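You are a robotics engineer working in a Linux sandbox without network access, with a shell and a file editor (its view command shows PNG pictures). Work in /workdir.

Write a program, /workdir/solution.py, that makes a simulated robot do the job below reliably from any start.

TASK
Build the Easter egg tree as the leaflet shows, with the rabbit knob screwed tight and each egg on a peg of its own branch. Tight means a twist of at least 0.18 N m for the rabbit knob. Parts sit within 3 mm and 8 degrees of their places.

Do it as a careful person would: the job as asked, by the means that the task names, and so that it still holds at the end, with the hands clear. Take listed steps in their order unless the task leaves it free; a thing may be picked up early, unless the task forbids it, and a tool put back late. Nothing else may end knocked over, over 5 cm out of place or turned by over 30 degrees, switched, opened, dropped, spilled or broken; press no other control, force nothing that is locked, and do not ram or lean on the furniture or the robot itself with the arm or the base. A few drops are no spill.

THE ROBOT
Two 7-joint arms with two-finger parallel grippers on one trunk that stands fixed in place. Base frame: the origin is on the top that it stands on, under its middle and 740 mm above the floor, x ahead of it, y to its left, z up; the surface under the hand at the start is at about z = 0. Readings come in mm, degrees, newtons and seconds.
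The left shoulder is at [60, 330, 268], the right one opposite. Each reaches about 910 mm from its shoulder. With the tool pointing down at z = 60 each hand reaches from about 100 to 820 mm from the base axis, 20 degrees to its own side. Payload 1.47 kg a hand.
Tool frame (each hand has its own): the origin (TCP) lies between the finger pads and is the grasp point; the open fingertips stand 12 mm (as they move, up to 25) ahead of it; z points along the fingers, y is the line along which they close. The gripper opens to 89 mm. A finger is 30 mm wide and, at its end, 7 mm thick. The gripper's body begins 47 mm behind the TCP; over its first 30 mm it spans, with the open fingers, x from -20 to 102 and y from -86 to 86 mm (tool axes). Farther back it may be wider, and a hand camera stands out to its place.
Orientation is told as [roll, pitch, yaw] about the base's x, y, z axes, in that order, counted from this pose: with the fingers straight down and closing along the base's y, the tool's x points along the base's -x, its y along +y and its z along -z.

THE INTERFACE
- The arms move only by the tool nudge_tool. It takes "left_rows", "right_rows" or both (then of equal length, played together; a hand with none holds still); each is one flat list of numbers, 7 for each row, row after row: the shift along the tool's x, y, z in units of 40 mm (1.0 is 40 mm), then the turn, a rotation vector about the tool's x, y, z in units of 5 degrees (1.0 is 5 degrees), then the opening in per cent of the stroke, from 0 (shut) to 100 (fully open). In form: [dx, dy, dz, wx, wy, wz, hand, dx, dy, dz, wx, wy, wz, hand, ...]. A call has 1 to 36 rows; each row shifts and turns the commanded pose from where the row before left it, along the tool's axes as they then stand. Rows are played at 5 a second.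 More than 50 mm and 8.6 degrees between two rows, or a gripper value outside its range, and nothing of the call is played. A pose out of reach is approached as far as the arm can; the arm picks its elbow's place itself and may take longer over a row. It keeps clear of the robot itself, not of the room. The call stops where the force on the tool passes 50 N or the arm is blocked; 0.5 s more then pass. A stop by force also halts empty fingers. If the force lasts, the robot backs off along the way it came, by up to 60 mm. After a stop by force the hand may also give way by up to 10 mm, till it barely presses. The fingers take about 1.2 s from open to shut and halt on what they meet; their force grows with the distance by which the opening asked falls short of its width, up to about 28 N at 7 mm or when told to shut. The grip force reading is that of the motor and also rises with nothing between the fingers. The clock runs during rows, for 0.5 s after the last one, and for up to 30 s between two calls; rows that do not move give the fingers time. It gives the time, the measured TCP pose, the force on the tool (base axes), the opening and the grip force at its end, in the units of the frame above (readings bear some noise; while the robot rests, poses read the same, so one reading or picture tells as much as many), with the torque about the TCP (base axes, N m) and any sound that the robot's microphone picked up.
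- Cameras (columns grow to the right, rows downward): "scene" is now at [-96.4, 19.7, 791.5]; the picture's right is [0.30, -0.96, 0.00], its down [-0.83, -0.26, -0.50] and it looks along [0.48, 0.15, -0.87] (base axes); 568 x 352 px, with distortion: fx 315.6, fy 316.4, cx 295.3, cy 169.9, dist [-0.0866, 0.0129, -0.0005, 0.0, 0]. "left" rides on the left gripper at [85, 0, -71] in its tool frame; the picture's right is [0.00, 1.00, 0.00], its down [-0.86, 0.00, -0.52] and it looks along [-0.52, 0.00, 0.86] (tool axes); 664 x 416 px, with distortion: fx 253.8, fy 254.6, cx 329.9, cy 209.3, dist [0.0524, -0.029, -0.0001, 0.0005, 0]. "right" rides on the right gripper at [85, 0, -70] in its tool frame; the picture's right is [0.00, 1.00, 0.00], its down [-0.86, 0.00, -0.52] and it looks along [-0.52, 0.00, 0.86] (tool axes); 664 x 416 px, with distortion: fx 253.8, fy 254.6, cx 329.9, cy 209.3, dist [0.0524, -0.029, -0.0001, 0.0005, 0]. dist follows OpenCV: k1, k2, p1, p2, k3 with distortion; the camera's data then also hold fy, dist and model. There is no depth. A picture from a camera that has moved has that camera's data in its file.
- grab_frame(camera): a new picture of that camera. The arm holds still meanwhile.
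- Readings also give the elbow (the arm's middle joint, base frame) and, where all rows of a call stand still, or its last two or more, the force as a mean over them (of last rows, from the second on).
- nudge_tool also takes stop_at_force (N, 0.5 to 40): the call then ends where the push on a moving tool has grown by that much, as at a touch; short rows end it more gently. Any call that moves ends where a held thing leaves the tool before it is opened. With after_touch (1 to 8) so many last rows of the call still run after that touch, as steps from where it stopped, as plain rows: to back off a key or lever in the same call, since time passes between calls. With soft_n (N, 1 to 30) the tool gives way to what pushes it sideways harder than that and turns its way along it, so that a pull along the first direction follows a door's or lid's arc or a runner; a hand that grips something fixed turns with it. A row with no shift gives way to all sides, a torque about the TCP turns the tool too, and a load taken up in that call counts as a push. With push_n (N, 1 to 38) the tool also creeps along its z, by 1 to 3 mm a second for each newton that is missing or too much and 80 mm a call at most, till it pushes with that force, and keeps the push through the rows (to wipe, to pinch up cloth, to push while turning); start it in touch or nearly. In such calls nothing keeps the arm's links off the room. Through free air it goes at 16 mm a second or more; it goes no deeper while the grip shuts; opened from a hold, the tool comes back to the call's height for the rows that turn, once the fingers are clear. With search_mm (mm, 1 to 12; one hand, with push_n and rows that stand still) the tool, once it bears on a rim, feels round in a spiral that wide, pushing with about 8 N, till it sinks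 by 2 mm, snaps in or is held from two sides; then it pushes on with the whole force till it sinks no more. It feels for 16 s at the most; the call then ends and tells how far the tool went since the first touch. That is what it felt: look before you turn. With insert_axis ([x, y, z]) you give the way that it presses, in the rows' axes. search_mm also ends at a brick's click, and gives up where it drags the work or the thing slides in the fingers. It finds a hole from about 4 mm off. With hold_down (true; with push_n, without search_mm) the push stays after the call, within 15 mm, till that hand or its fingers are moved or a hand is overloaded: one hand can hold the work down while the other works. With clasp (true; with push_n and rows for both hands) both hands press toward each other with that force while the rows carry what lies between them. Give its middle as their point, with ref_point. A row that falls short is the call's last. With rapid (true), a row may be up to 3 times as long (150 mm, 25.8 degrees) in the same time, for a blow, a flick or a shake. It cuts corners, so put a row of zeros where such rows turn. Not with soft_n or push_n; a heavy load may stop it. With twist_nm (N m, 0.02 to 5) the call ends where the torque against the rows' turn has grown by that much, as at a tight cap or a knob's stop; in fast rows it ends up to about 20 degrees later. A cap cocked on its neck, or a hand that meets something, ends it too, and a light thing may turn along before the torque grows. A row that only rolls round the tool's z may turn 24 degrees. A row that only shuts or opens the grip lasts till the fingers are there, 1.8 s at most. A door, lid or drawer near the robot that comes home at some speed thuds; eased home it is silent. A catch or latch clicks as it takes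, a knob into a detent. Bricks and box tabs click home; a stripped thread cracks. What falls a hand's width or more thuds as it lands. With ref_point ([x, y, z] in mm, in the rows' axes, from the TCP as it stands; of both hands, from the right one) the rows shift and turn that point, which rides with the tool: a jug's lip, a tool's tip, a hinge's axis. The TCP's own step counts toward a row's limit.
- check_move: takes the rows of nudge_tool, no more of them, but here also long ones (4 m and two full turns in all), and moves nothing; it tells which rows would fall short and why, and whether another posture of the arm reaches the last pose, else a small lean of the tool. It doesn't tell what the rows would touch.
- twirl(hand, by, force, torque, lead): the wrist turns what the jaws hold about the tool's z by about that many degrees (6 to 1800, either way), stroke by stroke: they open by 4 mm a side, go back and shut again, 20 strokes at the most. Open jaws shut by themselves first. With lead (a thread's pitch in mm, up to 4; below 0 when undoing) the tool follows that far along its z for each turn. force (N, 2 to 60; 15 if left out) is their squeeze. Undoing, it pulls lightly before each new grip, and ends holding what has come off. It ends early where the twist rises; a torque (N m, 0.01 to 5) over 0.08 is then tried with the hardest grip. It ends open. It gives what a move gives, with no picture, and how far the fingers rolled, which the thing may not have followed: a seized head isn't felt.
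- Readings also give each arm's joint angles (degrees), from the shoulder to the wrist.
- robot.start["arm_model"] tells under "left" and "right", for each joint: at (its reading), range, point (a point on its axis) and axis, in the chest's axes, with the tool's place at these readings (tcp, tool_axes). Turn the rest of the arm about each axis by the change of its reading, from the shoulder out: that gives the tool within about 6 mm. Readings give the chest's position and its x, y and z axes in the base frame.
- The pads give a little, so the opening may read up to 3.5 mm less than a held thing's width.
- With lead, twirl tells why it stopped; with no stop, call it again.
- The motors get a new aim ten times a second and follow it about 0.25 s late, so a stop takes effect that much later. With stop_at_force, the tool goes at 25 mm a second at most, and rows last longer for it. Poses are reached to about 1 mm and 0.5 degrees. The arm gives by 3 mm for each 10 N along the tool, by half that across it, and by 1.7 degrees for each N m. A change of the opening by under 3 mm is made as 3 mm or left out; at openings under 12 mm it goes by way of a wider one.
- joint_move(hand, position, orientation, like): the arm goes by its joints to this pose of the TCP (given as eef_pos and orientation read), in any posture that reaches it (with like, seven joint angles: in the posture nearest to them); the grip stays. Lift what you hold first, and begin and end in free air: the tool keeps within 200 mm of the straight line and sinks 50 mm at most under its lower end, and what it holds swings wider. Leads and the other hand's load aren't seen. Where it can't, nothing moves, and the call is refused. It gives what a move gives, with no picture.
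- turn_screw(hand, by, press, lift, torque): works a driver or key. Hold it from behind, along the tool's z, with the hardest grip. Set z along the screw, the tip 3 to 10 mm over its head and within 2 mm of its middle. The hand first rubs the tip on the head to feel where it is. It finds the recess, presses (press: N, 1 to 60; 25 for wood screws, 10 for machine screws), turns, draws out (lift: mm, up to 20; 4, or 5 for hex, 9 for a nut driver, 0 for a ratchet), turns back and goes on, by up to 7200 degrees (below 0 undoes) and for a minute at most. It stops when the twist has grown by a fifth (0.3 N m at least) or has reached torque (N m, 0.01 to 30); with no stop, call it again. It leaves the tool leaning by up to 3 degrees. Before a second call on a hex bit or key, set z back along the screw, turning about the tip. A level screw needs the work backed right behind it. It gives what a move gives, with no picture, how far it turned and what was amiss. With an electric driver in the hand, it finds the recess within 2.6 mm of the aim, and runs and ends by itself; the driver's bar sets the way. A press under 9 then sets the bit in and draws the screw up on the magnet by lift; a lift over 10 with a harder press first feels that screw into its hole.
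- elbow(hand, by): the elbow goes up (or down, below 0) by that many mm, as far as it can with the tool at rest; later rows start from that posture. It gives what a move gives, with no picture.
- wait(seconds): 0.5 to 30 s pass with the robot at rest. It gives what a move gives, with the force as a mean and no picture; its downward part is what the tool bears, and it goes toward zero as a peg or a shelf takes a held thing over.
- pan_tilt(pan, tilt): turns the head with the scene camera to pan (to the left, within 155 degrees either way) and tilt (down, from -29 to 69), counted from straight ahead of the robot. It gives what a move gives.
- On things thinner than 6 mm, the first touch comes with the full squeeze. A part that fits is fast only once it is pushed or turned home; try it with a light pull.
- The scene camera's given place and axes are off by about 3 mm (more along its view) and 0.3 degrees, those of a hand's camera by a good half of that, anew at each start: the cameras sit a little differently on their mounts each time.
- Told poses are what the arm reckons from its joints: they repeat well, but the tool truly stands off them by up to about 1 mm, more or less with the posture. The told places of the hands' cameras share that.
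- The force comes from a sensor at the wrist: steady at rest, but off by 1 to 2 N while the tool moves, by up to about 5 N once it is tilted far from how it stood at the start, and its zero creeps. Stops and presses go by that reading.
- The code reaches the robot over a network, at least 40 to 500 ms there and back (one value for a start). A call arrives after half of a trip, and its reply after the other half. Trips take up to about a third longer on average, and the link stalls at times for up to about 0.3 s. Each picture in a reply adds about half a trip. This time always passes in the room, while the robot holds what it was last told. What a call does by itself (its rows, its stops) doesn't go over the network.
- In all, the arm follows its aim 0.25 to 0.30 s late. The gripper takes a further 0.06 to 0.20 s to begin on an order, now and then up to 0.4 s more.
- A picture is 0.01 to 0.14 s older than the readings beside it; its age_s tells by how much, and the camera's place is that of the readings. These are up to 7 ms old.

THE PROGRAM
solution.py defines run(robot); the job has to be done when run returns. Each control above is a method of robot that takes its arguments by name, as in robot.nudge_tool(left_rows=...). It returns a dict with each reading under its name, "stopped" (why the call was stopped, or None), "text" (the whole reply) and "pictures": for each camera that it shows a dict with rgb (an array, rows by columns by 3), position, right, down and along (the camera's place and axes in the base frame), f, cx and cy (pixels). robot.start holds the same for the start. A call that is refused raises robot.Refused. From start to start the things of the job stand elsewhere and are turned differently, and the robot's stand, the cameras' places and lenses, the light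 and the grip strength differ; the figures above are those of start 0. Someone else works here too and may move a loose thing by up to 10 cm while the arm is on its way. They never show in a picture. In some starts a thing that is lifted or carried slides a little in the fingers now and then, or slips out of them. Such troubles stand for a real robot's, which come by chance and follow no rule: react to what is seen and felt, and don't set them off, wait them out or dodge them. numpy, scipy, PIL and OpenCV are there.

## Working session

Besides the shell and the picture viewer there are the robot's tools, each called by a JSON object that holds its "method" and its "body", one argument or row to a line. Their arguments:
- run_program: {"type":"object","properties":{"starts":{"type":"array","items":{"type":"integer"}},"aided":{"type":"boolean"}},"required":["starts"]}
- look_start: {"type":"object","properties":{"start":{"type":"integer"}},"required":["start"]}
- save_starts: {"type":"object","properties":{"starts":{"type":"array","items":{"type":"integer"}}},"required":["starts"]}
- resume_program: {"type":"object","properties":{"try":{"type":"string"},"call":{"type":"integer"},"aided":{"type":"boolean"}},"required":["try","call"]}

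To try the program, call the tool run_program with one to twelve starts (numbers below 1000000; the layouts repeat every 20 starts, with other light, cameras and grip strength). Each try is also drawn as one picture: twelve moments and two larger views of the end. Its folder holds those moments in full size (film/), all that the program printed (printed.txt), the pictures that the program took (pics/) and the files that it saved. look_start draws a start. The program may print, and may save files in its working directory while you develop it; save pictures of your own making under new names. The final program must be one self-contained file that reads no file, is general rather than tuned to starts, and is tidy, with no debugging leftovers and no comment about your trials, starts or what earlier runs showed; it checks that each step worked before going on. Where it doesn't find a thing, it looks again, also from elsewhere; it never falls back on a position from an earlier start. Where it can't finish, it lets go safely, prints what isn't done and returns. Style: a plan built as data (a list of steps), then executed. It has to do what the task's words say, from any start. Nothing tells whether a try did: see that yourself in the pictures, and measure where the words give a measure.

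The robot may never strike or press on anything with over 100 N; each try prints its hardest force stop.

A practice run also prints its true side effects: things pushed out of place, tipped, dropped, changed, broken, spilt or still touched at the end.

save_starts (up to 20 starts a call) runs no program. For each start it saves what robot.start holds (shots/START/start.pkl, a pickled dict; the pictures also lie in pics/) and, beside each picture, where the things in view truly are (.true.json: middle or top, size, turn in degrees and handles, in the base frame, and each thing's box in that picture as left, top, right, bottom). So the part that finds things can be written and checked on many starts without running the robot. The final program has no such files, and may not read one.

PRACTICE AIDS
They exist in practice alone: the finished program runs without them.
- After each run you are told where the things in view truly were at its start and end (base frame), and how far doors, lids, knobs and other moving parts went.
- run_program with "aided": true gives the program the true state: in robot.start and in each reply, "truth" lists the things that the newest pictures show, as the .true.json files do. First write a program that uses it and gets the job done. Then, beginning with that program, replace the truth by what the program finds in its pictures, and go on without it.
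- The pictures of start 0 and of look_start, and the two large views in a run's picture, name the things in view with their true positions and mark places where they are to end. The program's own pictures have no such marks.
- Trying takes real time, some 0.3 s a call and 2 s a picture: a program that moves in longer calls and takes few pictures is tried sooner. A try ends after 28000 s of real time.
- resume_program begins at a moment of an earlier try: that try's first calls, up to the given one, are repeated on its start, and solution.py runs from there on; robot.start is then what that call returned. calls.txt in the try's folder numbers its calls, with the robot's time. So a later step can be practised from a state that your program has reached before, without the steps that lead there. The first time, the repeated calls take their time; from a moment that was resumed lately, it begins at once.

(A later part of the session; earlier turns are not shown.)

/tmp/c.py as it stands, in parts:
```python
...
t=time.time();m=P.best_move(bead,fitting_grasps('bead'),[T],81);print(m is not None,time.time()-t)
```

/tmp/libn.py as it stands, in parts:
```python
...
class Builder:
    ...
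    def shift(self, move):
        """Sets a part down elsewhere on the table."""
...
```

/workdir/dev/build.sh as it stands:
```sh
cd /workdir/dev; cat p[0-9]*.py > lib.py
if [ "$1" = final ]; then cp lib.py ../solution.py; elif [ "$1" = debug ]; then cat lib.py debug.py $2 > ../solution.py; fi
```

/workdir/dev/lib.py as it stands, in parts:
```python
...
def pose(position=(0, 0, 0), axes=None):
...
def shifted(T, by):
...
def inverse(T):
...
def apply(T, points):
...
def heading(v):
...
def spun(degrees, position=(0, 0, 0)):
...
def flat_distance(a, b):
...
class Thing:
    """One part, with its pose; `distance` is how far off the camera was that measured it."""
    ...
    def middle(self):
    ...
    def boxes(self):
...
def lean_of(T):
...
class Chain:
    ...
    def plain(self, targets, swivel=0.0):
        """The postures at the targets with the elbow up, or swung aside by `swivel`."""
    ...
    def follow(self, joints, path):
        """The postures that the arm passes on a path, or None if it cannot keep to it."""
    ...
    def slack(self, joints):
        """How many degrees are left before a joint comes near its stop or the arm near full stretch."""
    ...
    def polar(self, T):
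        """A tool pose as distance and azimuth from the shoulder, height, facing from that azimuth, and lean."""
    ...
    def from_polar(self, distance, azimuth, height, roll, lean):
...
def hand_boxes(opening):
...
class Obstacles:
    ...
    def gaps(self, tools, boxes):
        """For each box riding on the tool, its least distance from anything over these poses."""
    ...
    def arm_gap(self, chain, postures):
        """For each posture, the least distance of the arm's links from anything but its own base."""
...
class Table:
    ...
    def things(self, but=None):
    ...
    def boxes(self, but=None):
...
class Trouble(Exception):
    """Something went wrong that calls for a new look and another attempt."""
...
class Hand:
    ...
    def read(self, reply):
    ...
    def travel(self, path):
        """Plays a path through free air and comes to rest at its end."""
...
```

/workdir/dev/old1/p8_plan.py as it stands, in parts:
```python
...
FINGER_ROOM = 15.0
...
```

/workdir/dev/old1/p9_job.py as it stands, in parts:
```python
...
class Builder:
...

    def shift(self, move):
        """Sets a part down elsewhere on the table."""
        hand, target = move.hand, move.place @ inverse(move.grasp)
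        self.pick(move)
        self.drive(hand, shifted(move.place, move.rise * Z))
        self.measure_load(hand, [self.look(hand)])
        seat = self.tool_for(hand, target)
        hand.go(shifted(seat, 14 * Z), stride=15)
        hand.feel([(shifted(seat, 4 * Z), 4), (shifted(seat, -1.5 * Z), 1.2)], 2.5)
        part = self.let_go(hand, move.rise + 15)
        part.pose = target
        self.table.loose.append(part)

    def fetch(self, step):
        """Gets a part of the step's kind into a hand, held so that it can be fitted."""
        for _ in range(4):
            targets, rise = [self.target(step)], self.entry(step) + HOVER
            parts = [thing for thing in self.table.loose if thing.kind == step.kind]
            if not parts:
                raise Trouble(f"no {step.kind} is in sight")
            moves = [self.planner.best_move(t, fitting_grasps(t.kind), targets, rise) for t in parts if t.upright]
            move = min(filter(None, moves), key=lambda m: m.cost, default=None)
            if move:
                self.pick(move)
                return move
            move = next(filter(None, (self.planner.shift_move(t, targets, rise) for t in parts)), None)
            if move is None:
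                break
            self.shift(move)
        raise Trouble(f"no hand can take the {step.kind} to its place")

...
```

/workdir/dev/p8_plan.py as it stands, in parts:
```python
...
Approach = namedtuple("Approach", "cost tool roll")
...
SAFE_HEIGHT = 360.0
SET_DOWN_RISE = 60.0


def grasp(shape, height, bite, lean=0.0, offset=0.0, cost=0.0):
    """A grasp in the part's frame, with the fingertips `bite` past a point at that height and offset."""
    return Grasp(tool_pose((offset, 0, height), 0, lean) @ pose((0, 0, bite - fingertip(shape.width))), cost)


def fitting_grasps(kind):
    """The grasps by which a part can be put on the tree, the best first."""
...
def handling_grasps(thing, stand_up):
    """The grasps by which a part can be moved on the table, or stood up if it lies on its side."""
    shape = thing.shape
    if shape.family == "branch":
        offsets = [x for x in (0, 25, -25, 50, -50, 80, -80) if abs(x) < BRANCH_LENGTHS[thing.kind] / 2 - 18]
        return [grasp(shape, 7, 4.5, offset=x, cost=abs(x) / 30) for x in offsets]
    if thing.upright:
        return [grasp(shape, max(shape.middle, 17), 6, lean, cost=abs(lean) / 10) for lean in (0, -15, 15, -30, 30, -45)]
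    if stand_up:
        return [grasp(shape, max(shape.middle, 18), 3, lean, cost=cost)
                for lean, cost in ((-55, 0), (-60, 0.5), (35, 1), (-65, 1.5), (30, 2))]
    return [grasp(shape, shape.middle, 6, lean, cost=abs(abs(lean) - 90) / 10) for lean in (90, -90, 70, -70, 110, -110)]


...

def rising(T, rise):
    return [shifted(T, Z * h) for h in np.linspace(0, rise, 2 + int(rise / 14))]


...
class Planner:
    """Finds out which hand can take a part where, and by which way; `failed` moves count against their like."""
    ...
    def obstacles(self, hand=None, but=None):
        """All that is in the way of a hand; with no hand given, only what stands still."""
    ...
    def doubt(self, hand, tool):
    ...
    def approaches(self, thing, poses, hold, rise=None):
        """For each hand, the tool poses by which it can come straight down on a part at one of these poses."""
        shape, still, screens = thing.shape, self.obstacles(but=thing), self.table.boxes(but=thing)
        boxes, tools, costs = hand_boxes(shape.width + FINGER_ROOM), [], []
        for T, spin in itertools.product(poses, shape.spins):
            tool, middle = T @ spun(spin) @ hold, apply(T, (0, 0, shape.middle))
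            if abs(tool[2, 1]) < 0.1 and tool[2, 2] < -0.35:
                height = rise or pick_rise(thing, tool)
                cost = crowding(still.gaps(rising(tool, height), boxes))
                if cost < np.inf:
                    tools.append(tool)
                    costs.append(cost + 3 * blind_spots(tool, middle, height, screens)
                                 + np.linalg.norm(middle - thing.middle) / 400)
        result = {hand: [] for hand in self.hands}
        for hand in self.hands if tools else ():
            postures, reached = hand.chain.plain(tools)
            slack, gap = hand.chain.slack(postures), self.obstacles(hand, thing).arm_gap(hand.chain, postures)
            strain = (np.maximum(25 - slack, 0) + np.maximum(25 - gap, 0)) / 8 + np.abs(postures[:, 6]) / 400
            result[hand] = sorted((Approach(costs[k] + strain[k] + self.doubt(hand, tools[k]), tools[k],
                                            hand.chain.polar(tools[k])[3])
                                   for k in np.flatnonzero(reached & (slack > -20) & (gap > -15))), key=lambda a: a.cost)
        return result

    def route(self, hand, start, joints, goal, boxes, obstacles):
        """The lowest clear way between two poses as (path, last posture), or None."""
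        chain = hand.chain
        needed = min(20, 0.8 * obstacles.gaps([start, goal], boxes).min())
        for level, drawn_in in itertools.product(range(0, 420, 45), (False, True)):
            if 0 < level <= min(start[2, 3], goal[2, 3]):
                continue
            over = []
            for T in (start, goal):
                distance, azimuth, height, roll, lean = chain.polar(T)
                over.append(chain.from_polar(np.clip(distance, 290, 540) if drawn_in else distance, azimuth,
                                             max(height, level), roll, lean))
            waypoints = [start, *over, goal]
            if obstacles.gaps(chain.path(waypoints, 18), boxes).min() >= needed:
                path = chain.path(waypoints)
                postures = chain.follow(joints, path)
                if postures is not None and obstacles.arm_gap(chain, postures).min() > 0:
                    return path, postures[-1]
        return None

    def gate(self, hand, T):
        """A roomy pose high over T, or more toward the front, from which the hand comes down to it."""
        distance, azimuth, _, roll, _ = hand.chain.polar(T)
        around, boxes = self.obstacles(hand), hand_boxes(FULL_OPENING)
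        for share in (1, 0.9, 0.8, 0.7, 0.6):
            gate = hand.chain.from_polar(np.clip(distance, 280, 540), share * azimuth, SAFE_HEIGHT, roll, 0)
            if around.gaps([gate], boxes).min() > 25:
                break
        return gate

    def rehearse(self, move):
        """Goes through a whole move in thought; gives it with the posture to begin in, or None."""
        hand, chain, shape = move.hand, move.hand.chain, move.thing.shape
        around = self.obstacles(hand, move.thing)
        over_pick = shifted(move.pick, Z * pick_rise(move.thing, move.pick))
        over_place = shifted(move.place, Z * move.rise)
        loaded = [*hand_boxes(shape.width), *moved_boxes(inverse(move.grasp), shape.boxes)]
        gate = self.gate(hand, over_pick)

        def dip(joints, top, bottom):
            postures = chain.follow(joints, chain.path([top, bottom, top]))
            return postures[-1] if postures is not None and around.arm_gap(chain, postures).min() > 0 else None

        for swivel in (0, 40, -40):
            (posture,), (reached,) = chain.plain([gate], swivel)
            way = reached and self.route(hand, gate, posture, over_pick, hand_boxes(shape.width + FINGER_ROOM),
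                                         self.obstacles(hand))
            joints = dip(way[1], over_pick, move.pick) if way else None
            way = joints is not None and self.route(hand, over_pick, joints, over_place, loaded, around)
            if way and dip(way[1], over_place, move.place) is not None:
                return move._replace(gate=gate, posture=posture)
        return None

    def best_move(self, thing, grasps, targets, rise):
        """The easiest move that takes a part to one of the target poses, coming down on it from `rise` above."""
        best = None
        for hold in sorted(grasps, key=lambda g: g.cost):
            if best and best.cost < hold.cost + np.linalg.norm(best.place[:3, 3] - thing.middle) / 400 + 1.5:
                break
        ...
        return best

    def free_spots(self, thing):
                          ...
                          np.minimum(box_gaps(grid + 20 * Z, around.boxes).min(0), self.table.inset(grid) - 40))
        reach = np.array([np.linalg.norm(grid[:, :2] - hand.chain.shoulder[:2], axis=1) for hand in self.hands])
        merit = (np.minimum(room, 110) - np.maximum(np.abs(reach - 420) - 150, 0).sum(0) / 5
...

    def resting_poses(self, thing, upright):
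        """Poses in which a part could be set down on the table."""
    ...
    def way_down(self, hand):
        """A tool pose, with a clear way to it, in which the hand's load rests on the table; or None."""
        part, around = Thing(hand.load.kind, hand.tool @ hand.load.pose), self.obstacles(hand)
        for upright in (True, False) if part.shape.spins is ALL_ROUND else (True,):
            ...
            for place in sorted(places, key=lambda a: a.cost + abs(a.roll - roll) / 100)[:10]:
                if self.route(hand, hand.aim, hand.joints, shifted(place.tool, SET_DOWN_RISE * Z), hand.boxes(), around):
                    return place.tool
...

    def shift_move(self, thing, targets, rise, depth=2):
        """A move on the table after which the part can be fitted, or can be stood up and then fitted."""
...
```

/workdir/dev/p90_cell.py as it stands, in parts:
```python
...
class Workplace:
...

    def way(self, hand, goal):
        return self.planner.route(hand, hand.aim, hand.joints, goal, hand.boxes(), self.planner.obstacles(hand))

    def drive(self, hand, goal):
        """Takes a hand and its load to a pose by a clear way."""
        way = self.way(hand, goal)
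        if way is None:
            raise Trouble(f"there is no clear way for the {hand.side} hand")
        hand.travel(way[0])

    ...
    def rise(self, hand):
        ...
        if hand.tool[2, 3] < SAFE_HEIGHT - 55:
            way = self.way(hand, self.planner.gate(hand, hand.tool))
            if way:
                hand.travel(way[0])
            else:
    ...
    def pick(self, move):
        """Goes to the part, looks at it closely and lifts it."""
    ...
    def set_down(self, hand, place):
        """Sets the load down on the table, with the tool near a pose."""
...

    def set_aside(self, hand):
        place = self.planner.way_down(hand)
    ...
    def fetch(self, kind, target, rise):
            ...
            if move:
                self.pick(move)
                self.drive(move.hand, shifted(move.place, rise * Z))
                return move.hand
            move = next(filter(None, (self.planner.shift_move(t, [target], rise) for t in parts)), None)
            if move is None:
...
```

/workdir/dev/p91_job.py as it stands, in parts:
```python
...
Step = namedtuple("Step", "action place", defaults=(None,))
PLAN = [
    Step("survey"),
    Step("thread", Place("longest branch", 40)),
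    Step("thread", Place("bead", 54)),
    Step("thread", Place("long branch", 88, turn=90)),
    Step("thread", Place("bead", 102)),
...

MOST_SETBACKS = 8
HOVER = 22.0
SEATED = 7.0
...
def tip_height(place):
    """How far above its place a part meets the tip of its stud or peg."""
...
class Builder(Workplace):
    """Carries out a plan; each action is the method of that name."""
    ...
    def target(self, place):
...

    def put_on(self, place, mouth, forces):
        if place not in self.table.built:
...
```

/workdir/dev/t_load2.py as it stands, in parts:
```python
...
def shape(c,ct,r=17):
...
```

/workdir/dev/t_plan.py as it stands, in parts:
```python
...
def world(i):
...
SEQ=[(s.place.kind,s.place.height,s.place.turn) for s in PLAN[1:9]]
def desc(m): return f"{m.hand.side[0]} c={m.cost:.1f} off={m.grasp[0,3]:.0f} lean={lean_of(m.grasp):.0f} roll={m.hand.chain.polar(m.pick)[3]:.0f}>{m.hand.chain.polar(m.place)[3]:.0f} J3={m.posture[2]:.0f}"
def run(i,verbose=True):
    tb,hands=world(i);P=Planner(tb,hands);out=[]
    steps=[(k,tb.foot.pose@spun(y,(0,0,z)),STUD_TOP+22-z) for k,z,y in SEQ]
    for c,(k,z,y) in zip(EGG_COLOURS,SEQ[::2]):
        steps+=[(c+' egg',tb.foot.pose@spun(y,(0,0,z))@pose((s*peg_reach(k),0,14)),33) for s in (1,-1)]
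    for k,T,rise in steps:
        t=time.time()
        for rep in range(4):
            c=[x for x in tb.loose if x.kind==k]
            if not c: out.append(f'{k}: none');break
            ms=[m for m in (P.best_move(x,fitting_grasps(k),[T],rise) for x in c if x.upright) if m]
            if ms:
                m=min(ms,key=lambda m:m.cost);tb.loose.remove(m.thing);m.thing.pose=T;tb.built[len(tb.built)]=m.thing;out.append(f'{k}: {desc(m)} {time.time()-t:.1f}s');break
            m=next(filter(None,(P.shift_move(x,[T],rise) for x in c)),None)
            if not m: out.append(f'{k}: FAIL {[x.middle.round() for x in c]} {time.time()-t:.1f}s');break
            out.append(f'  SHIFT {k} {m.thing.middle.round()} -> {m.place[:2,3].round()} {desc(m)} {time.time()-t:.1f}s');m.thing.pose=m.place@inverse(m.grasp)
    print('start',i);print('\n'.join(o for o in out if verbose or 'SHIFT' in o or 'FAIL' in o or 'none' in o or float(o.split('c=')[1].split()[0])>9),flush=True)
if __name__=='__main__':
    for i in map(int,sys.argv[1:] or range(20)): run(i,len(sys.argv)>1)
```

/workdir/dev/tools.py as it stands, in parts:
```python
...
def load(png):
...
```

```bash
cd /workdir/dev; timeout 200 python3 t_why.py 4 blue > /tmp/w4.txt; grep -n BEST /tmp/w4.txt; awk '/BEST/{n++} n==2' /tmp/w4.txt | uniq | cut -c1-190 | head -50
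```

```text
375:BEST None 23.6
914:BEST None 24.9
919:BEST r c=0.2 off=0 lean=-0 roll=-5>-6 J3=0 0.2
1394:BEST None 28.4
1399:BEST r c=0.4 off=0 lean=-0 roll=-5>1 J3=0 0.2
1947:BEST None 29.1
1952:BEST r c=1.3 off=0 lean=-0 roll=-5>-1 J3=0 0.2
1961:BEST r c=2.2 off=3 lean=10 roll=43>57 J3=0 0.2
1970:BEST r c=2.2 off=3 lean=10 roll=43>57 J3=0 0.2
2509:BEST None 25.6
2518:BEST l c=1.8 off=3 lean=10 roll=4>3 J3=-0 0.2
BEST None 24.9
 A pick [ 465. -360.   22.] 0 0 {'l': [], 'r': [(0.0, -5), (0.0, 10), (0.0, -20), (0.1, 25)]}
 A place [ 465. -360.   22.] 0 0 {'l': [(0.3, -5), (0.3, 10), (0.4, -20), (0.4, 25)], 'r': [(0.2, -6), (0.2, 9), (0.3, -21), (0.3, 24)]}
   ok 0 False
```

```bash
cd /workdir/dev; awk 'NR<375' /tmp/w4.txt | uniq | cut -c1-170 | awk '/ A /{print; k=0; next} /no/{if(k++<2)print}' | head -40; python3 - <<'E'
from t_plan import *
tb,h=world(4); print(tb.foot.pose.round(2), tb.leaflet); c=h[0].chain; print(c.low,c.high)
E
```

```text
 A pick [ 465. -360.   22.] 0 0 {'l': [], 'r': [(0.0, -5), (0.0, 10), (0.0, -20), (0.1, 25)]}
 A place [ 465. -360.   22.] 0 0 {'l': [(6.2, 146), (6.5, 161), (10.0, 176)], 'r': [(4.3, 72), (5.8, 57), (5.8, 87)]}
   no r [406.  -4. 110.  70.  -0.] [576.  60. 171.  72.  -0.] 13 g-22 g-21 g-23 g-24 g-22 g-20 g-28 g-16 g-20 g-7 g12 g8 g12 g9 g12 g9
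   no r [406.  -4. 110.  70.  -0.] [576.  60. 171.  72.  -0.] 13 g-22 g-21 g-23 g-24 g-22 g-20 g-28 g-16 g-20 g-7 g12 g8 g12 g9 g12 g9
 A pick [ 465. -360.   22.] 10 3 {'l': [], 'r': [(0.1, -5), (0.1, 10), (0.1, -20), (0.1, 25)]}
 A place [ 465. -360.   22.] 10 3 {'l': [(2.8, 146), (3.0, 131), (3.1, 161), (4.7, -169)], 'r': [(1.5, 57), (1.5, 72), (1.6, 87), (1.9, 42)]}
   no r [408.  -4. 110.  55.  10.] [577.  60. 171.  57.  10.] 12 g-24 g-22 g-22 g-23 g-22 g-21 g-27 g-15 g-18 g-8 g9 g4 g9 g6 g9 g6
   no r [408.  -4. 110.  55.  10.] [577.  60. 171.  57.  10.] 12 g-24 g-22 g-22 g-23 g-22 g-21 g-27 g-15 g-18 g-8 g9 g4 g9 g6 g9 g6
 A pick [ 465. -360.   22.] -12 -3 {'l': [], 'r': [(0.3, 25), (0.3, -35), (0.3, 41), (0.3, -50)]}
 A place [ 465. -360.   22.] -12 -3 {'l': [(2.6, -49), (3.0, 11), (6.5, -64), (7.1, 27)], 'r': [(1.7, -78), (1.8, -138), (5.8, -63), (7.5, -153)]}
   no r [406.  -4. 110. -80. -12.] [575.  60. 171. -78. -12.] 9 g-24 g-22 g-22 g-22 g-22 g-22 g-27 g-17 g-19 g-7 g5 g5 g5 g5 g5 g5
   no r [406.  -4. 360. -80.  -0.] [406.  -4. 110. -80. -12.] 20 F F F F F F F F F F F F F F F F
 A pick [ 465. -360.   22.] 20 5 {'l': [(3.6, -159), (3.7, 171), (4.1, 155), (4.4, -174)], 'r': [(0.5, -5), (0.5, 10), (0.5, -20), (0.5, 25)]}
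 A place [ 465. -360.   22.] 20 5 {'l': [(3.0, 115), (3.1, 131), (3.6, 146), (4.1, 161)], 'r': [(1.5, 42), (1.5, 57), (1.5, 72), (1.5, 87)]}
   no r [410.  -4. 109.  40.  20.] [580.  60. 170.  42.  20.] 11 g-24 g-25 g-23 g-23 g-24 g-25 g-27 g-13 g-18 g-6 g5 g-1 g4 g-1 g4 g0
   no r [410.  -4. 109.  40.  20.] [580.  60. 170.  42.  20.] 11 g-24 g-25 g-23 g-23 g-24 g-25 g-27 g-13 g-18 g-6 g5 g-1 g4 g-1 g4 g0
 A pick [ 465. -360.   22.] -25 -7 {'l': [(0.9, 6), (1.0, -9), (1.5, 21), (1.8, -25)], 'r': [(1.0, -20), (1.0, 26), (1.1, -35), (1.1, 41)]}
 A place [ 465. -360.   22.] -25 -7 {'l': [(2.7, -65), (3.2, -50), (3.8, -34), (4.2, 27)], 'r': [(1.6, -79), (1.7, -94), (1.7, -108), (1.7, -123)]}
   no r [405.  -3. 108. -81. -25.] [574.  61. 170. -79. -25.] 11 g-29 g-21 g-28 g-23 g-25 g-21 g-27 g-15 g-19 g-7 g4 g5 g3 g4 g3 g4
   no r [405.  -3. 360. -81.  -0.] [405.  -3. 108. -81. -25.] 20 F F F F F F F F F F F F F F F F
 A pick [ 465. -360.   22.] 30 8 {'l': [(1.4, 155), (2.6, 140), (3.0, -159), (3.8, 170)], 'r': [(1.1, -5), (1.1, 10), (1.1, -19), (1.1, 25)]}
 A place [ 465. -360.   22.] 30 8 {'l': [(2.6, 115), (3.4, 130), (3.5, 100), (4.2, 145)], 'r': [(1.5, 42), (1.5, 56), (1.5, 71), (1.5, 86)]}
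   no r [412.  -4. 107.  40.  30.] [582.  60. 169.  42.  30.] 11 g-26 g-33 g-24 g-29 g-25 g-26 g-27 g-19 g-18 g-6 g3 g-2 g3 g-2 g3 g-1
   no r [412.  -4. 107.  40.  30.] [582.  60. 169.  42.  30.] 11 g-26 g-33 g-24 g-29 g-25 g-26 g-27 g-19 g-18 g-6 g3 g-2 g3 g-2 g3 g-1
[[  0.74  -0.67   0.   412.  ]
 [  0.67   0.74   0.    98.  ]
 [  0.     0.     1.     0.  ]
 [  0.     0.     0.     1.  ]] [540.  60.   0.]
[-175. -116. -175.   -3. -175.  -95. -175.] [175. 118. 175. 181. 175. 178. 175.]
```

```bash
cd /workdir/dev; python3 - <<'E'
from t_plan import *
np.set_printoptions(suppress=True,precision=0,linewidth=200)
tb,h=world(2); c=h[0].chain
for z in (27,97,150):
  for d in (150,176,200,225,250):
    for sw in (0,60):
        T=c.from_polar(d,30,z,60,0); q,r=c.plain([T],sw); print(z,d,sw,q[0],r,c.slack(q),end='   ')
    print()
import pickle
st=pickle.load(open('../shots/2/start.pkl','rb')); print(st['arm_model']['left']['range']); print(st['text'][-900:])
E
grep -h "allow" ../runs/00[3-6]*/printed.txt | head -3 | cut -c1-300
```

```text
27 150 0 [-30. -56.   0. 194.   0.  42.  60.] [ True] [-18.]   27 150 60 [-43. -59.  49. 191.  55.  52.  36.] [ True] [-15.]   
27 176 0 [-30. -38.   0. 188.   0.  30.  60.] [ True] [-12.]   27 176 60 [-54. -44.  51. 185.  55.  41.  30.] [ True] [-9.]   
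27 200 0 [-30. -28.   0. 183.   0.  25.  60.] [ True] [-7.]   27 200 60 [-62. -35.  53. 180.  52.  35.  29.] [ True] [-4.]   
27 225 0 [-30. -20.   0. 178.   0.  22.  60.] [ True] [-2.]   27 225 60 [-68. -28.  55. 175.  48.  31.  29.] [ True] [1.]   
27 250 0 [-30. -14.   0. 173.   0.  21.  60.] [ True] [3.]   27 250 60 [-75. -21.  57. 171.  42.  27.  32.] [ True] [5.]   
97 150 0 [-30. -78.   0. 187.   0.  71.  60.] [ True] [-11.]   97 150 60 [-52. -84.  37. 185.  37.  80.  35.] [ True] [-9.]   
97 176 0 [-30. -62.   0. 183.   0.  59.  60.] [ True] [-7.]   97 176 60 [-57. -70.  40. 180.  40.  70.  32.] [ True] [-4.]   
97 200 0 [-30. -51.   0. 179.   0.  52.  60.] [ True] [-3.]   97 200 60 [-62. -60.  42. 176.  41.  63.  31.] [ True] [-0.]   
97 225 0 [-30. -41.   0. 175.   0.  46.  60.] [ True] [1.]   97 225 60 [-66. -51.  45. 172.  41.  57.  30.] [ True] [4.]   
97 250 0 [-30. -33.   0. 170.   0.  43.  60.] [ True] [6.]   97 250 60 [-71. -44.  47. 168.  40.  53.  31.] [ True] [8.]   
150 150 0 [-30. -78.   0. 178.   0.  80.  60.] [ True] [-2.]   150 150 60 [-60. -86.  29. 176.  29.  89.  32.] [ True] [-0.]   
150 176 0 [-30. -67.   0. 175.   0.  72.  60.] [ True] [1.]   150 176 60 [-63. -76.  32. 173.  32.  81.  31.] [ True] [3.]   
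150 200 0 [-30. -58.   0. 172.   0.  65.  60.] [ True] [4.]   150 200 60 [-65. -67.  35. 170.  34.  75.  30.] [ True] [6.]   
150 225 0 [-30. -49.   0. 169.   0.  60.  60.] [ True] [7.]   150 225 60 [-68. -60.  38. 167.  35.  70.  30.] [ True] [9.]   
150 250 0 [-30. -41.   0. 165.   0.  56.  60.] [ True] [11.]   150 250 60 [-71. -53.  41. 163.  35.  66.  31.] [ True] [13.]   
[[-175.0, 175.0], [-116.0, 118.0], [-175.0, 175.0], [-3.0, 181.0], [-175.0, 175.0], [-95.0, 178.0], [-175.0, 175.0]]
t: 0.0
left_eef_pos: [378.7, 100.0, 292.3]
left_orientation: [0.0, 0.0, 0.0]
left_force: [0.0, 0.0, 0.0]
left_moment: [0.0, 0.0, 0.0]
left_gripper_width: 88.7
left_grasp_force: 0.1
left_joint angles: [44.7, -16.7, -7.8, 123.3, -2.3, 73.3, -142.1]
left_elbow: [40.0, 358.8, 563.9]
right_eef_pos: [368.4, -280.3, 323.6]
right_orientation: [0.0, -0.2, 0.2]
right_force: [0.0, 0.0, 0.0]
right_moment: [0.0, 0.0, 0.0]
right_gripper_width: 88.7
right_grasp_force: 0.1
right_joint angles: [70.7, -48.6, -40.0, 129.0, -28.9, 91.7, -139.4]
right_elbow: [28.1, -523.8, 492.1]
chest position: [0.0, 0.0, 268.2]
chest axes: [[1.0, 0.0, 0.0], [0.0, 1.0, 0.0], [0.0, 0.0, 1.0]]
head pan, tilt: [11.6, 62.6]
left joints allow a turn about the tool's z of: [130.0, -360.0]
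dict_keys(['stopped', 'text', 't', 'left_eef_pos', 'left_orientation', 'left_force', 'left_moment', 'left_gripper_width', 'left_grasp_force', 'left_joint angles', 'left_elbow', 'right_eef_pos', 'right_orientation', 'right_force', 'right_moment', 'right_gripper_width', 'right_grasp_force', 'right_joi
```

```bash
cd /workdir/dev; python3 - <<'E'
from t_plan import *
np.set_printoptions(suppress=True,precision=0,linewidth=200)
for i in range(20):
    tb,h=world(i); F=inverse(tb.foot.pose)
    near=[(t.kind,apply(F,t.middle)[:2], '' if t.upright else round(heading((F@t.pose)[:3,2]))) for t in tb.loose if np.linalg.norm(apply(F,t.middle)[:2])<175]
    print(i,tb.foot.pose[:2,3],round(heading(tb.foot.pose[:3,0])),'leaf',tb.leaflet[:2],near)
E
```

```text
0 [415. 142.] -96 leaf [530. 180.] [('bead', array([147., -55.]), '')]
1 [ 399. -111.] 12 leaf [ 540. -140.] [('blue egg', array([  67., -141.]), ''), ('short branch', array([ 42., 145.]), ''), ('yellow egg', array([-170.,  -33.]), '')]
2 [329.  10.] -90 leaf [485.  10.] [('bead', array([ -66., -143.]), ''), ('pink egg', array([146.,  81.]), ''), ('short branch', array([-153.,  -17.]), ''), ('yellow egg', array([  49., -109.]), ''), ('rabbit knob', array([-63.,  99.]), 140)]
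3 [282. 106.] 94 leaf [535. 155.] [('blue egg', array([  10., -133.]), ''), ('purple egg', array([ -78., -127.]), '')]
4 [412.  98.] 42 leaf [540.  60.] [('short branch', array([ 59., 150.]), ''), ('yellow egg', array([-92., 131.]), '')]
5 [391. 117.] -71 leaf [530. -40.] [('longest branch', array([-138.,   45.]), ''), ('short branch', array([  -3., -158.]), ''), ('bead', array([137., -85.]), '')]
6 [374.  71.] -81 leaf [540.  60.] [('bead', array([ -17., -137.]), ''), ('bead', array([112.,  98.]), '')]
7 [375. 107.] -81 leaf [540.  55.] [('bead', array([-12., 128.]), ''), ('short branch', array([-137.,   59.]), '')]
8 [262. 208.] 169 leaf [535. 165.] [('rabbit knob', array([-20., 128.]), 94)]
9 [350. -34.] -89 leaf [480. -40.] [('blue egg', array([139., -91.]), ''), ('yellow egg', array([  50., -119.]), '')]
10 [323.  -6.] -89 leaf [485.  10.] [('yellow egg', array([ 99., 111.]), ''), ('yellow egg', array([169.,  31.]), ''), ('rabbit knob', array([ -88., -137.]), -2)]
11 [228. 157.] -47 leaf [535. 160.] []
12 [ 388. -130.] -92 leaf [ 540. -140.] [('pink egg', array([ -13., -159.]), ''), ('pink egg', array([167.,  13.]), ''), ('purple egg', array([-20., 110.]), ''), ('rabbit knob', array([-127.,  -92.]), 92)]
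13 [339. -15.] -102 leaf [540.  10.] [('blue egg', array([ 23., 141.]), '')]
14 [324. 116.] -13 leaf [490. 115.] [('bead', array([  37., -125.]), ''), ('short branch', array([-113.,  120.]), ''), ('rabbit knob', array([ 55., 147.]), -154)]
15 [305.  89.] -9 leaf [540.  55.] [('bead', array([155.,  -2.]), ''), ('short branch', array([ 39., 147.]), ''), ('yellow egg', array([  41., -134.]), '')]
16 [ 383. -145.] -92 leaf [ 540. -140.] [('bead', array([142., -37.]), ''), ('pink egg', array([  37., -152.]), ''), ('yellow egg', array([145.,  90.]), ''), ('shortest branch', array([-145.,   42.]), '')]
17 [416.  85.] -66 leaf [535.  30.] []
18 [ 408. -123.] -89 leaf [ 495. -160.] [('bead', array([  57., -111.]), ''), ('blue egg', array([151., -51.]), ''), ('short branch', array([-159.,  -46.]), ''), ('bead', array([ -12., -154.]), '')]
19 [379.  60.] -90 leaf [540.  60.] [('short branch', array([-154.,    3.]), ''), ('yellow egg', array([-51., 109.]), ''), ('rabbit knob', array([131.,   8.]), -19)]
```

```bash
cd /workdir/dev; cp p8_plan.py /tmp/p8_old.py; python3 - <<'E'
def sub(f,a,b):
    s=open(f).read(); assert s.count(a)==1,(f,a); open(f,'w').write(s.replace(a,b))
s=open('p8_plan.py').read()
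a=s.index("        result = {hand: [] for hand in self.hands}"); b=s.index("    def gate(self")
s=s[:a]+'''        result = {hand: [] for hand in self.hands}
        for hand in self.hands if tools else ():
            strain = self.strain(hand, [*tools, *waiting], self.obstacles(hand, thing)).reshape(2, -1).max(0)
            result[hand] = sorted((Approach(costs[k] + strain[k] + self.doubt(hand, tools[k]), tools[k],
                                            hand.chain.polar(tools[k])[3])
                                   for k in np.flatnonzero(strain < np.inf)), key=lambda a: a.cost)
        return result

    @staticmethod
    def strain(hand, tools, obstacles):
        """For each tool pose, the cost of the arm's coming near its stops or near other things."""
        least = np.full(len(tools), np.inf)
        for swivel in SWIVELS:
            todo = np.flatnonzero(least > 3)
            if todo.size:
                postures, reached = hand.chain.plain(np.array(tools)[todo], swivel)
                slack, gap = hand.chain.slack(postures), obstacles.arm_gap(hand.chain, postures)
                cost = (np.maximum(25 - slack, 0) + np.maximum(25 - gap, 0)) / 8 + np.abs(postures[:, 6]) / 400
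                cost[~reached | (slack < 0) | (gap < 0)] = np.inf
                least[todo] = np.minimum(least[todo], cost + abs(swivel) / 30)
        return least

    @staticmethod
    def way_out(T, boxes, obstacles):
        """The pose beside T from which the hand has the most room to go straight up, and that room."""
        enough = min(ROOMY, obstacles.gaps([T], boxes).min())
        best, most = T, -np.inf
        for step in SIDE_STEPS:
            column = [shifted(T, step / 2), *rising(shifted(T, step), max(SAFE_HEIGHT - 30 - T[2, 3], 0), 22)]
            room = min(enough, obstacles.gaps(column, boxes).min())
            if room > most + 2:
                best, most = column[1], room
                if most > enough - 2:
                    break
        return best, most

    def paths(self, hand, start, goal, boxes, obstacles, least=-np.inf):
        """Clear paths between two poses: the lowest, the lowest that keeps a handy distance from the shoulder, a high one."""
        chain = hand.chain
        (first, room_first), (last, room_last) = (self.way_out(T, boxes, obstacles) for T in (start, goal))
        room, levels = min(room_first, room_last), range(int(min(start[2, 3], goal[2, 3])), 420, 45)
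        for span, heights in (((0, 1000), levels), (HANDY, levels), (HANDY, [SAFE_HEIGHT])) if room > least else ():
            for level in heights:
                over = [chain.from_polar(np.clip(distance, *span), azimuth, max(height, level), roll, lean)
                        for distance, azimuth, height, roll, lean in map(chain.polar, (first, last))]
                waypoints = [start, first, *over, last, goal]
                if obstacles.gaps(chain.path(waypoints, 18), boxes).min() >= room - 4:
                    yield chain.path(waypoints, 36 if room > 15 else 24)
                    break

    @staticmethod
    def route(hand, joints, paths, obstacles):
        """The first of the paths that the arm can follow with its links clear, and its last posture; or None."""
        for path in paths:
            postures = hand.chain.follow(joints, path)
            if postures is not None and obstacles.arm_gap(hand.chain, postures).min() > 0:
                return path, postures[-1]
        return None

    def way(self, hand, goal):
        """A path on which a hand can take its load from where it is to a pose, or None."""
        around = self.obstacles(hand)
        found = self.route(hand, hand.joints, self.paths(hand, hand.aim, goal, hand.boxes(), around), around)
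        return found and found[0]

'''+s[b:]
s=s.replace("np.clip(distance, 280, 540), share","np.clip(distance, *HANDY), share")
s=s.replace("boxes, tools, costs = hand_boxes(shape.width + FINGER_ROOM), [], []","boxes, tools, waiting, costs = hand_boxes(shape.width + FINGER_ROOM), [], [], []")
s=s.replace("                    tools.append(tool)\n","                    tools.append(tool)\n                    waiting.append(shifted(tool, height * Z))\n")
a=s.index("        gate = self.gate(hand, over_pick)"); b=s.index("    def best_move")
s=s[:a]+'''        gate = self.gate(hand, over_pick)
        legs = [self.paths(hand, gate, over_pick, hand_boxes(shape.width + FINGER_ROOM), self.obstacles(hand), CRAMPED),
                [chain.path([over_pick, move.pick, over_pick])],
                self.paths(hand, over_pick, over_place, loaded, around, CRAMPED),
                [chain.path([over_place, move.place, over_place])]]
        for swivel, *attempt in zip(SWIVELS, *(itertools.tee(leg, len(SWIVELS)) for leg in legs)):
            (posture,), (reached,) = chain.plain([gate], swivel)
            way = reached and (None, posture)
            for paths in attempt:
                way = way and self.route(hand, way[1], paths, around)
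            if way:
                return move._replace(gate=gate, posture=posture)
        return None

'''+s[b:]
s=s.replace('''if self.route(hand, hand.aim, hand.joints, shifted(place.tool, SET_DOWN_RISE * Z), hand.boxes(), around):''','''if self.way(hand, shifted(place.tool, SET_DOWN_RISE * Z)):''')
s=s.replace('''part, around = Thing(hand.load.kind, hand.tool @ hand.load.pose), self.obstacles(hand)''','''part = Thing(hand.load.kind, hand.tool @ hand.load.pose)''')
s=s.replace('''def rising(T, rise):
    return [shifted(T, Z * h) for h in np.linspace(0, rise, 2 + int(rise / 14))]''','''def rising(T, rise, stride=14):
    return [shifted(T, Z * h) for h in np.linspace(0, rise, 2 + int(rise / stride))]''')
s=s.replace('''SET_DOWN_RISE = 60.0
''','''SET_DOWN_RISE = 60.0
ROOMY, CRAMPED = 24.0, 7.0
HANDY = (290.0, 540.0)
SWIVELS = (0, 40, -40)
SIDE_STEPS = [np.zeros(3), *(apply(spun(direction), (far, 0, far / 3)) for far in (30, 80) for direction in range(0, 360, 45))]
TREE_ROOM = 200.0
''')
s=s.replace('''        return [grasp(shape, 7, 4.5, offset=x, cost=abs(x) / 30) for x in offsets]
    if thing.upright:''','''        return [grasp(shape, 7 + abs(lean) / 6, 4.5 - abs(lean) / 15, lean, x, abs(x) / 30 + abs(lean) / 8)
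                for x in offsets for lean in (0, -25, 25)]
    if thing.upright:''')
s=s.replace("for lean in (0, -15, 15, -30, 30, -45)]","for lean in (0, -15, 15, -30, 30, -45, -58)]")
s=s.replace("for lean in (90, -90, 70, -70, 110, -110)]","\n            for lean in (90, -90, 70, -70, 110, -110, 45, -135)]").replace("/ 10) \n","/ 10)\n")
s=s.replace('''        reach = np.array([np.linalg.norm(grid''','''        room[np.linalg.norm(grid - self.table.foot.pose[:3, 3], axis=1) < TREE_ROOM] = 0
        reach = np.array([np.linalg.norm(grid''')
a=s.index("    def shift_move(")
s=s[:a]+'''    def shift_move(self, thing, target=None, rise=None, depth=2):
        """A move on the table that stands a part up if it can; with a target, one after which the part can get there."""
        for stand_up in (True,) if thing.upright else (True, False)[:depth]:
            poses = self.resting_poses(thing, stand_up)
            for _ in range(4):
                move = self.best_move(thing, handling_grasps(thing, stand_up), poses, SET_DOWN_RISE)
                if move is None:
                    break
                if target is None or self.leads_on(move, target, rise):
                    return move
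                poses = [T for T in poses if flat_distance(T, move.place @ inverse(move.grasp)) > 5]
        return None

    def leads_on(self, move, target, rise):
        thing, before = move.thing, move.thing.pose
        thing.pose = move.place @ inverse(move.grasp)
        onward = (self.best_move(thing, fitting_grasps(thing.kind), [target], rise) if thing.upright
                  else self.shift_move(thing, target, rise, 1))
        thing.pose = before
        return onward is not None

    def hemmed_in(self, thing):
        """Whether a part lies so near the tree that it cannot be taken with ease and put on."""
        ways = (way for hold in fitting_grasps(thing.kind)
                for ways in self.approaches(thing, [thing.pose], hold.pose).values() for way in ways)
        return (np.linalg.norm((thing.middle - self.table.foot.middle)[:2]) < TREE_ROOM - 20
                and not (thing.upright and any(way.cost < 6 for way in ways)))


'''
open('p8_plan.py','w').write(s)
sub('p90_cell.py','''    def way(self, hand, goal):
        return self.planner.route(hand, hand.aim, hand.joints, goal, hand.boxes(), self.planner.obstacles(hand))

''','')
sub('p90_cell.py','''        way = self.way(hand, goal)
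        if way is None:
            raise Trouble(f"there is no clear way for the {hand.side} hand")
        hand.travel(way[0])''','''        path = self.planner.way(hand, goal)
        if path is None:
            raise Trouble(f"there is no clear way for the {hand.side} hand")
        hand.travel(path)''')
sub('p90_cell.py','''            way = self.way(hand, self.planner.gate(hand, hand.tool))
            if way:
                hand.travel(way[0])''','''            path = self.planner.way(hand, self.planner.gate(hand, hand.tool))
            if path:
                hand.travel(path)''')
sub('p90_cell.py',"shift_move(t, [target], rise)","shift_move(t, target, rise)")
sub('p91_job.py','''    Step("survey"),\n''','''    Step("survey"),\n    Step("make_room"),\n''')
sub('p91_job.py','''    def put_on(self''','''    def in_the_way(self):
        """The loose parts that will be hemmed in by the tree when their turn comes."""
        built, found = dict(self.table.built), []
        for place in [step.place for step in self.plan if step.place and step.place not in built]:
            found += [thing for thing in self.table.loose
                      if thing.kind == place.kind and thing not in found and self.planner.hemmed_in(thing)]
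            self.table.built[place] = Thing(place.kind, self.target(place))
        self.table.built = built
        return found

    def make_room(self, _):
        for _ in range(MOST_SHIFTS):
            move = next(filter(None, map(self.planner.shift_move, self.in_the_way())), None)
            if move is None:
                return
            self.shift(move)

    def put_on(self''')
sub('p91_job.py','MOST_SETBACKS = 8\n','MOST_SETBACKS, MOST_SHIFTS = 8, 6\n')
sub('p90_cell.py','''            self.pick(move)
            self.set_down(move.hand, move.place)
''','''            self.shift(move)
''')
sub('p90_cell.py','''    def set_aside(self''','''    def shift(self, move):
        self.pick(move)
        self.set_down(move.hand, move.place)

    def set_aside(self''')
s=open('t_plan.py').read()
a=s.index("SEQ=[")
s=s[:a]+'''def desc(m): return f"{m.hand.side[0]} c={m.cost:.1f} off={m.grasp[0,3]:.0f} lean={lean_of(m.grasp):.0f} roll={m.hand.chain.polar(m.pick)[3]:.0f}>{m.hand.chain.polar(m.place)[3]:.0f} J3={m.posture[2]:.0f}"
def run(i,verbose=True,jitter=None):
    tb,hands=world(i);P=Planner(tb,hands);out=[];B=Builder.__new__(Builder);B.table,B.planner,B.plan,B.hands=tb,P,PLAN,hands;t0=time.time()
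    if jitter: jitter(tb)
    for rep in range(6):
        t=time.time();m=next(filter(None,map(P.shift_move,B.in_the_way())),None)
        if not m: break
        out.append(f'  SHIFT early {m.thing.kind} {m.thing.middle[:2].round()} -> {m.place[:2,3].round()} {desc(m)} {time.time()-t:.1f}s');m.thing.pose=m.place@inverse(m.grasp)
    for place in [s.place for s in PLAN if s.place]:
        k,T,rise=place.kind,B.target(place),tip_height(place)+HOVER
        for rep in range(4):
            t=time.time()
            c=[x for x in tb.loose if x.kind==k]
            if not c: out.append(f'{k}: none');break
            ms=[m for m in (P.best_move(x,fitting_grasps(k),[T],rise) for x in c if x.upright) if m]
            if ms:
                m=min(ms,key=lambda m:m.cost);tb.loose.remove(m.thing);out.append(f'{k}: {desc(m)} {time.time()-t:.1f}s'+' SLOW'*(time.time()-t>8));break
            m=next(filter(None,(P.shift_move(x,T,rise) for x in c)),None)
            if not m: out.append(f'{k}: FAIL {[x.middle.round() for x in c]} {time.time()-t:.1f}s');tb.loose.remove(c[0]);break
            out.append(f'  SHIFT {k} {m.thing.middle[:2].round()} -> {m.place[:2,3].round()} {desc(m)} {time.time()-t:.1f}s');m.thing.pose=m.place@inverse(m.grasp)
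        tb.built[place]=Thing(k,T)
    print('start',i,round(time.time()-t0),'s');print('\\n'.join(o for o in out if verbose or 'SHIFT' in o or 'FAIL' in o or 'none' in o or 'SLOW' in o or float(o.split('c=')[1].split()[0])>10),flush=True)
if __name__=='__main__':
    for i in map(int,[a for a in sys.argv[1:] if a!='-v'] or range(20)): run(i,'-v' in sys.argv)
'''
open('t_plan.py','w').write(s)
E
sh build.sh; export OMP_NUM_THREADS=1 OPENBLAS_NUM_THREADS=1; (timeout 500 python3 t_plan.py 0 1 2 3 4 5 6 7 8 9 > plan_a.txt 2>&1 &  timeout 500 python3 t_plan.py 10 11 12 13 14 15 16 17 18 19 > plan_b.txt 2>&1; wait); cat plan_a.txt plan_b.txt
```

```text
start 0 7 s
  SHIFT rabbit knob [225. 111.] -> [255.   2.] r c=8.5 off=12 lean=35 roll=24>30 J3=41 2.1s
start 1 8 s
  SHIFT rabbit knob [ 305. -307.] -> [180. -60.] l c=1.5 off=19 lean=90 roll=118>133 J3=0 2.3s
  SHIFT rabbit knob [180. -60.] -> [194. -46.] l c=10.6 off=-20 lean=-65 roll=-46>-65 J3=0 0.6s
start 2 9 s
  SHIFT shortest branch [212. 419.] -> [337. 346.] l c=12.6 off=9 lean=25 roll=62>37 J3=26 1.8s
rabbit knob: FAIL [array([428.,  73.,  16.])] 0.1s
start 3 16 s
  SHIFT rabbit knob [ 465. -258.] -> [ 510. -252.] r c=5.2 off=-18 lean=-55 roll=12>95 J3=-0 1.4s
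blue egg: FAIL [array([414., 125.,  22.])] 6.2s
start 4 6 s
  SHIFT rabbit knob [ 355. -164.] -> [ 421. -220.] r c=9.1 off=-18 lean=-55 roll=-110>-77 J3=0 1.0s
start 5 8 s
  SHIFT rabbit knob [ 451. -158.] -> [172. -80.] l c=6.0 off=-18 lean=-55 roll=-103>-90 J3=-0 0.9s
start 6 7 s
  SHIFT rabbit knob [205. -50.] -> [ 148. -110.] l c=5.8 off=-18 lean=-55 roll=32>-101 J3=0 1.8s
start 7 7 s
  SHIFT early bead [500. 139.] -> [180. 165.] r c=1.4 off=0 lean=-0 roll=107>104 J3=0 0.5s
  SHIFT early rabbit knob [450. -53.] -> [460. -91.] l c=8.5 off=-20 lean=-65 roll=-3>-59 J3=43 0.3s
start 8 14 s
  SHIFT early rabbit knob [257.  79.] -> [219.   4.] l c=9.1 off=-20 lean=-65 roll=-43>-71 J3=0 0.2s
longest branch: l c=11.4 off=88 lean=-0 roll=166>15 J3=-0 0.3s
long branch: l c=10.6 off=88 lean=-0 roll=-9>-53 J3=0 0.3s
pink egg: FAIL [array([ 416., -177.,   22.]), array([380., -87.,  22.])] 8.5s
start 9 8 s
  SHIFT rabbit knob [ 215. -395.] -> [222. 210.] r c=7.1 off=-18 lean=-55 roll=21>92 J3=-0 2.8s
start 10 8 s
  SHIFT early rabbit knob [184.  80.] -> [475. 457.] l c=6.4 off=-18 lean=-55 roll=-26>-92 J3=0 1.3s
start 11 10 s
  SHIFT rabbit knob [ 316. -311.] -> [392. 303.] r c=6.0 off=-18 lean=-55 roll=9>73 J3=0 0.9s
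pink egg: FAIL [array([ 435., -103.,   22.])] 3.2s
start 12 8 s
  SHIFT early rabbit knob [300.   0.] -> [ 305. -367.] l c=7.2 off=-18 lean=-55 roll=52>-19 J3=-0 1.8s
  SHIFT early purple egg [ 499. -114.] -> [205.  40.] r c=1.5 off=0 lean=-0 roll=14>6 J3=-0 0.8s
start 13 6 s
  SHIFT rabbit knob [  53. -203.] -> [133. -45.] l c=10.5 off=11 lean=30 roll=-82>4 J3=0 1.6s
purple egg: none
start 14 12 s
  SHIFT early rabbit knob [411. 246.] -> [141. 171.] r c=8.5 off=12 lean=35 roll=-47>-51 J3=0 1.6s
  SHIFT rabbit knob [130. 165.] -> [133.  62.] r c=3.5 off=5 lean=15 roll=-127>-124 J3=0 2.9s
start 15 7 s
  SHIFT rabbit knob [491. 166.] -> [455. 340.] l c=0.9 off=19 lean=90 roll=60>59 J3=-0 1.2s
  SHIFT rabbit knob [455. 340.] -> [455. 358.] l c=5.7 off=-18 lean=-55 roll=-119>-94 J3=0 0.9s
start 16 9 s
  SHIFT rabbit knob [ 654. -433.] -> [405. 115.] r c=1.9 off=19 lean=90 roll=-56>-52 J3=0 1.7s
  SHIFT rabbit knob [405. 115.] -> [348. 115.] r c=4.6 off=-18 lean=-55 roll=126>123 J3=0 1.4s
start 17 6 s
  SHIFT rabbit knob [237.  28.] -> [ 220. -176.] l c=5.0 off=-18 lean=-55 roll=-27>-78 J3=0 1.0s
start 18 11 s
  SHIFT rabbit knob [ 440. -381.] -> [236. -10.] r c=6.0 off=17 lean=110 roll=-68>-61 J3=-0 2.4s
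  SHIFT rabbit knob [230. -10.] -> [324. 115.] r c=6.9 off=-19 lean=-60 roll=116>121 J3=0 0.7s
start 19 9 s
  SHIFT early rabbit knob [387. -71.] -> [ 239. -370.] l c=5.7 off=-18 lean=-55 roll=-57>-44 J3=-0 1.2s
  SHIFT rabbit knob [ 230. -385.] -> [ 434. -158.] r c=6.2 off=5 lean=15 roll=3>5 J3=-0 1.7s
```

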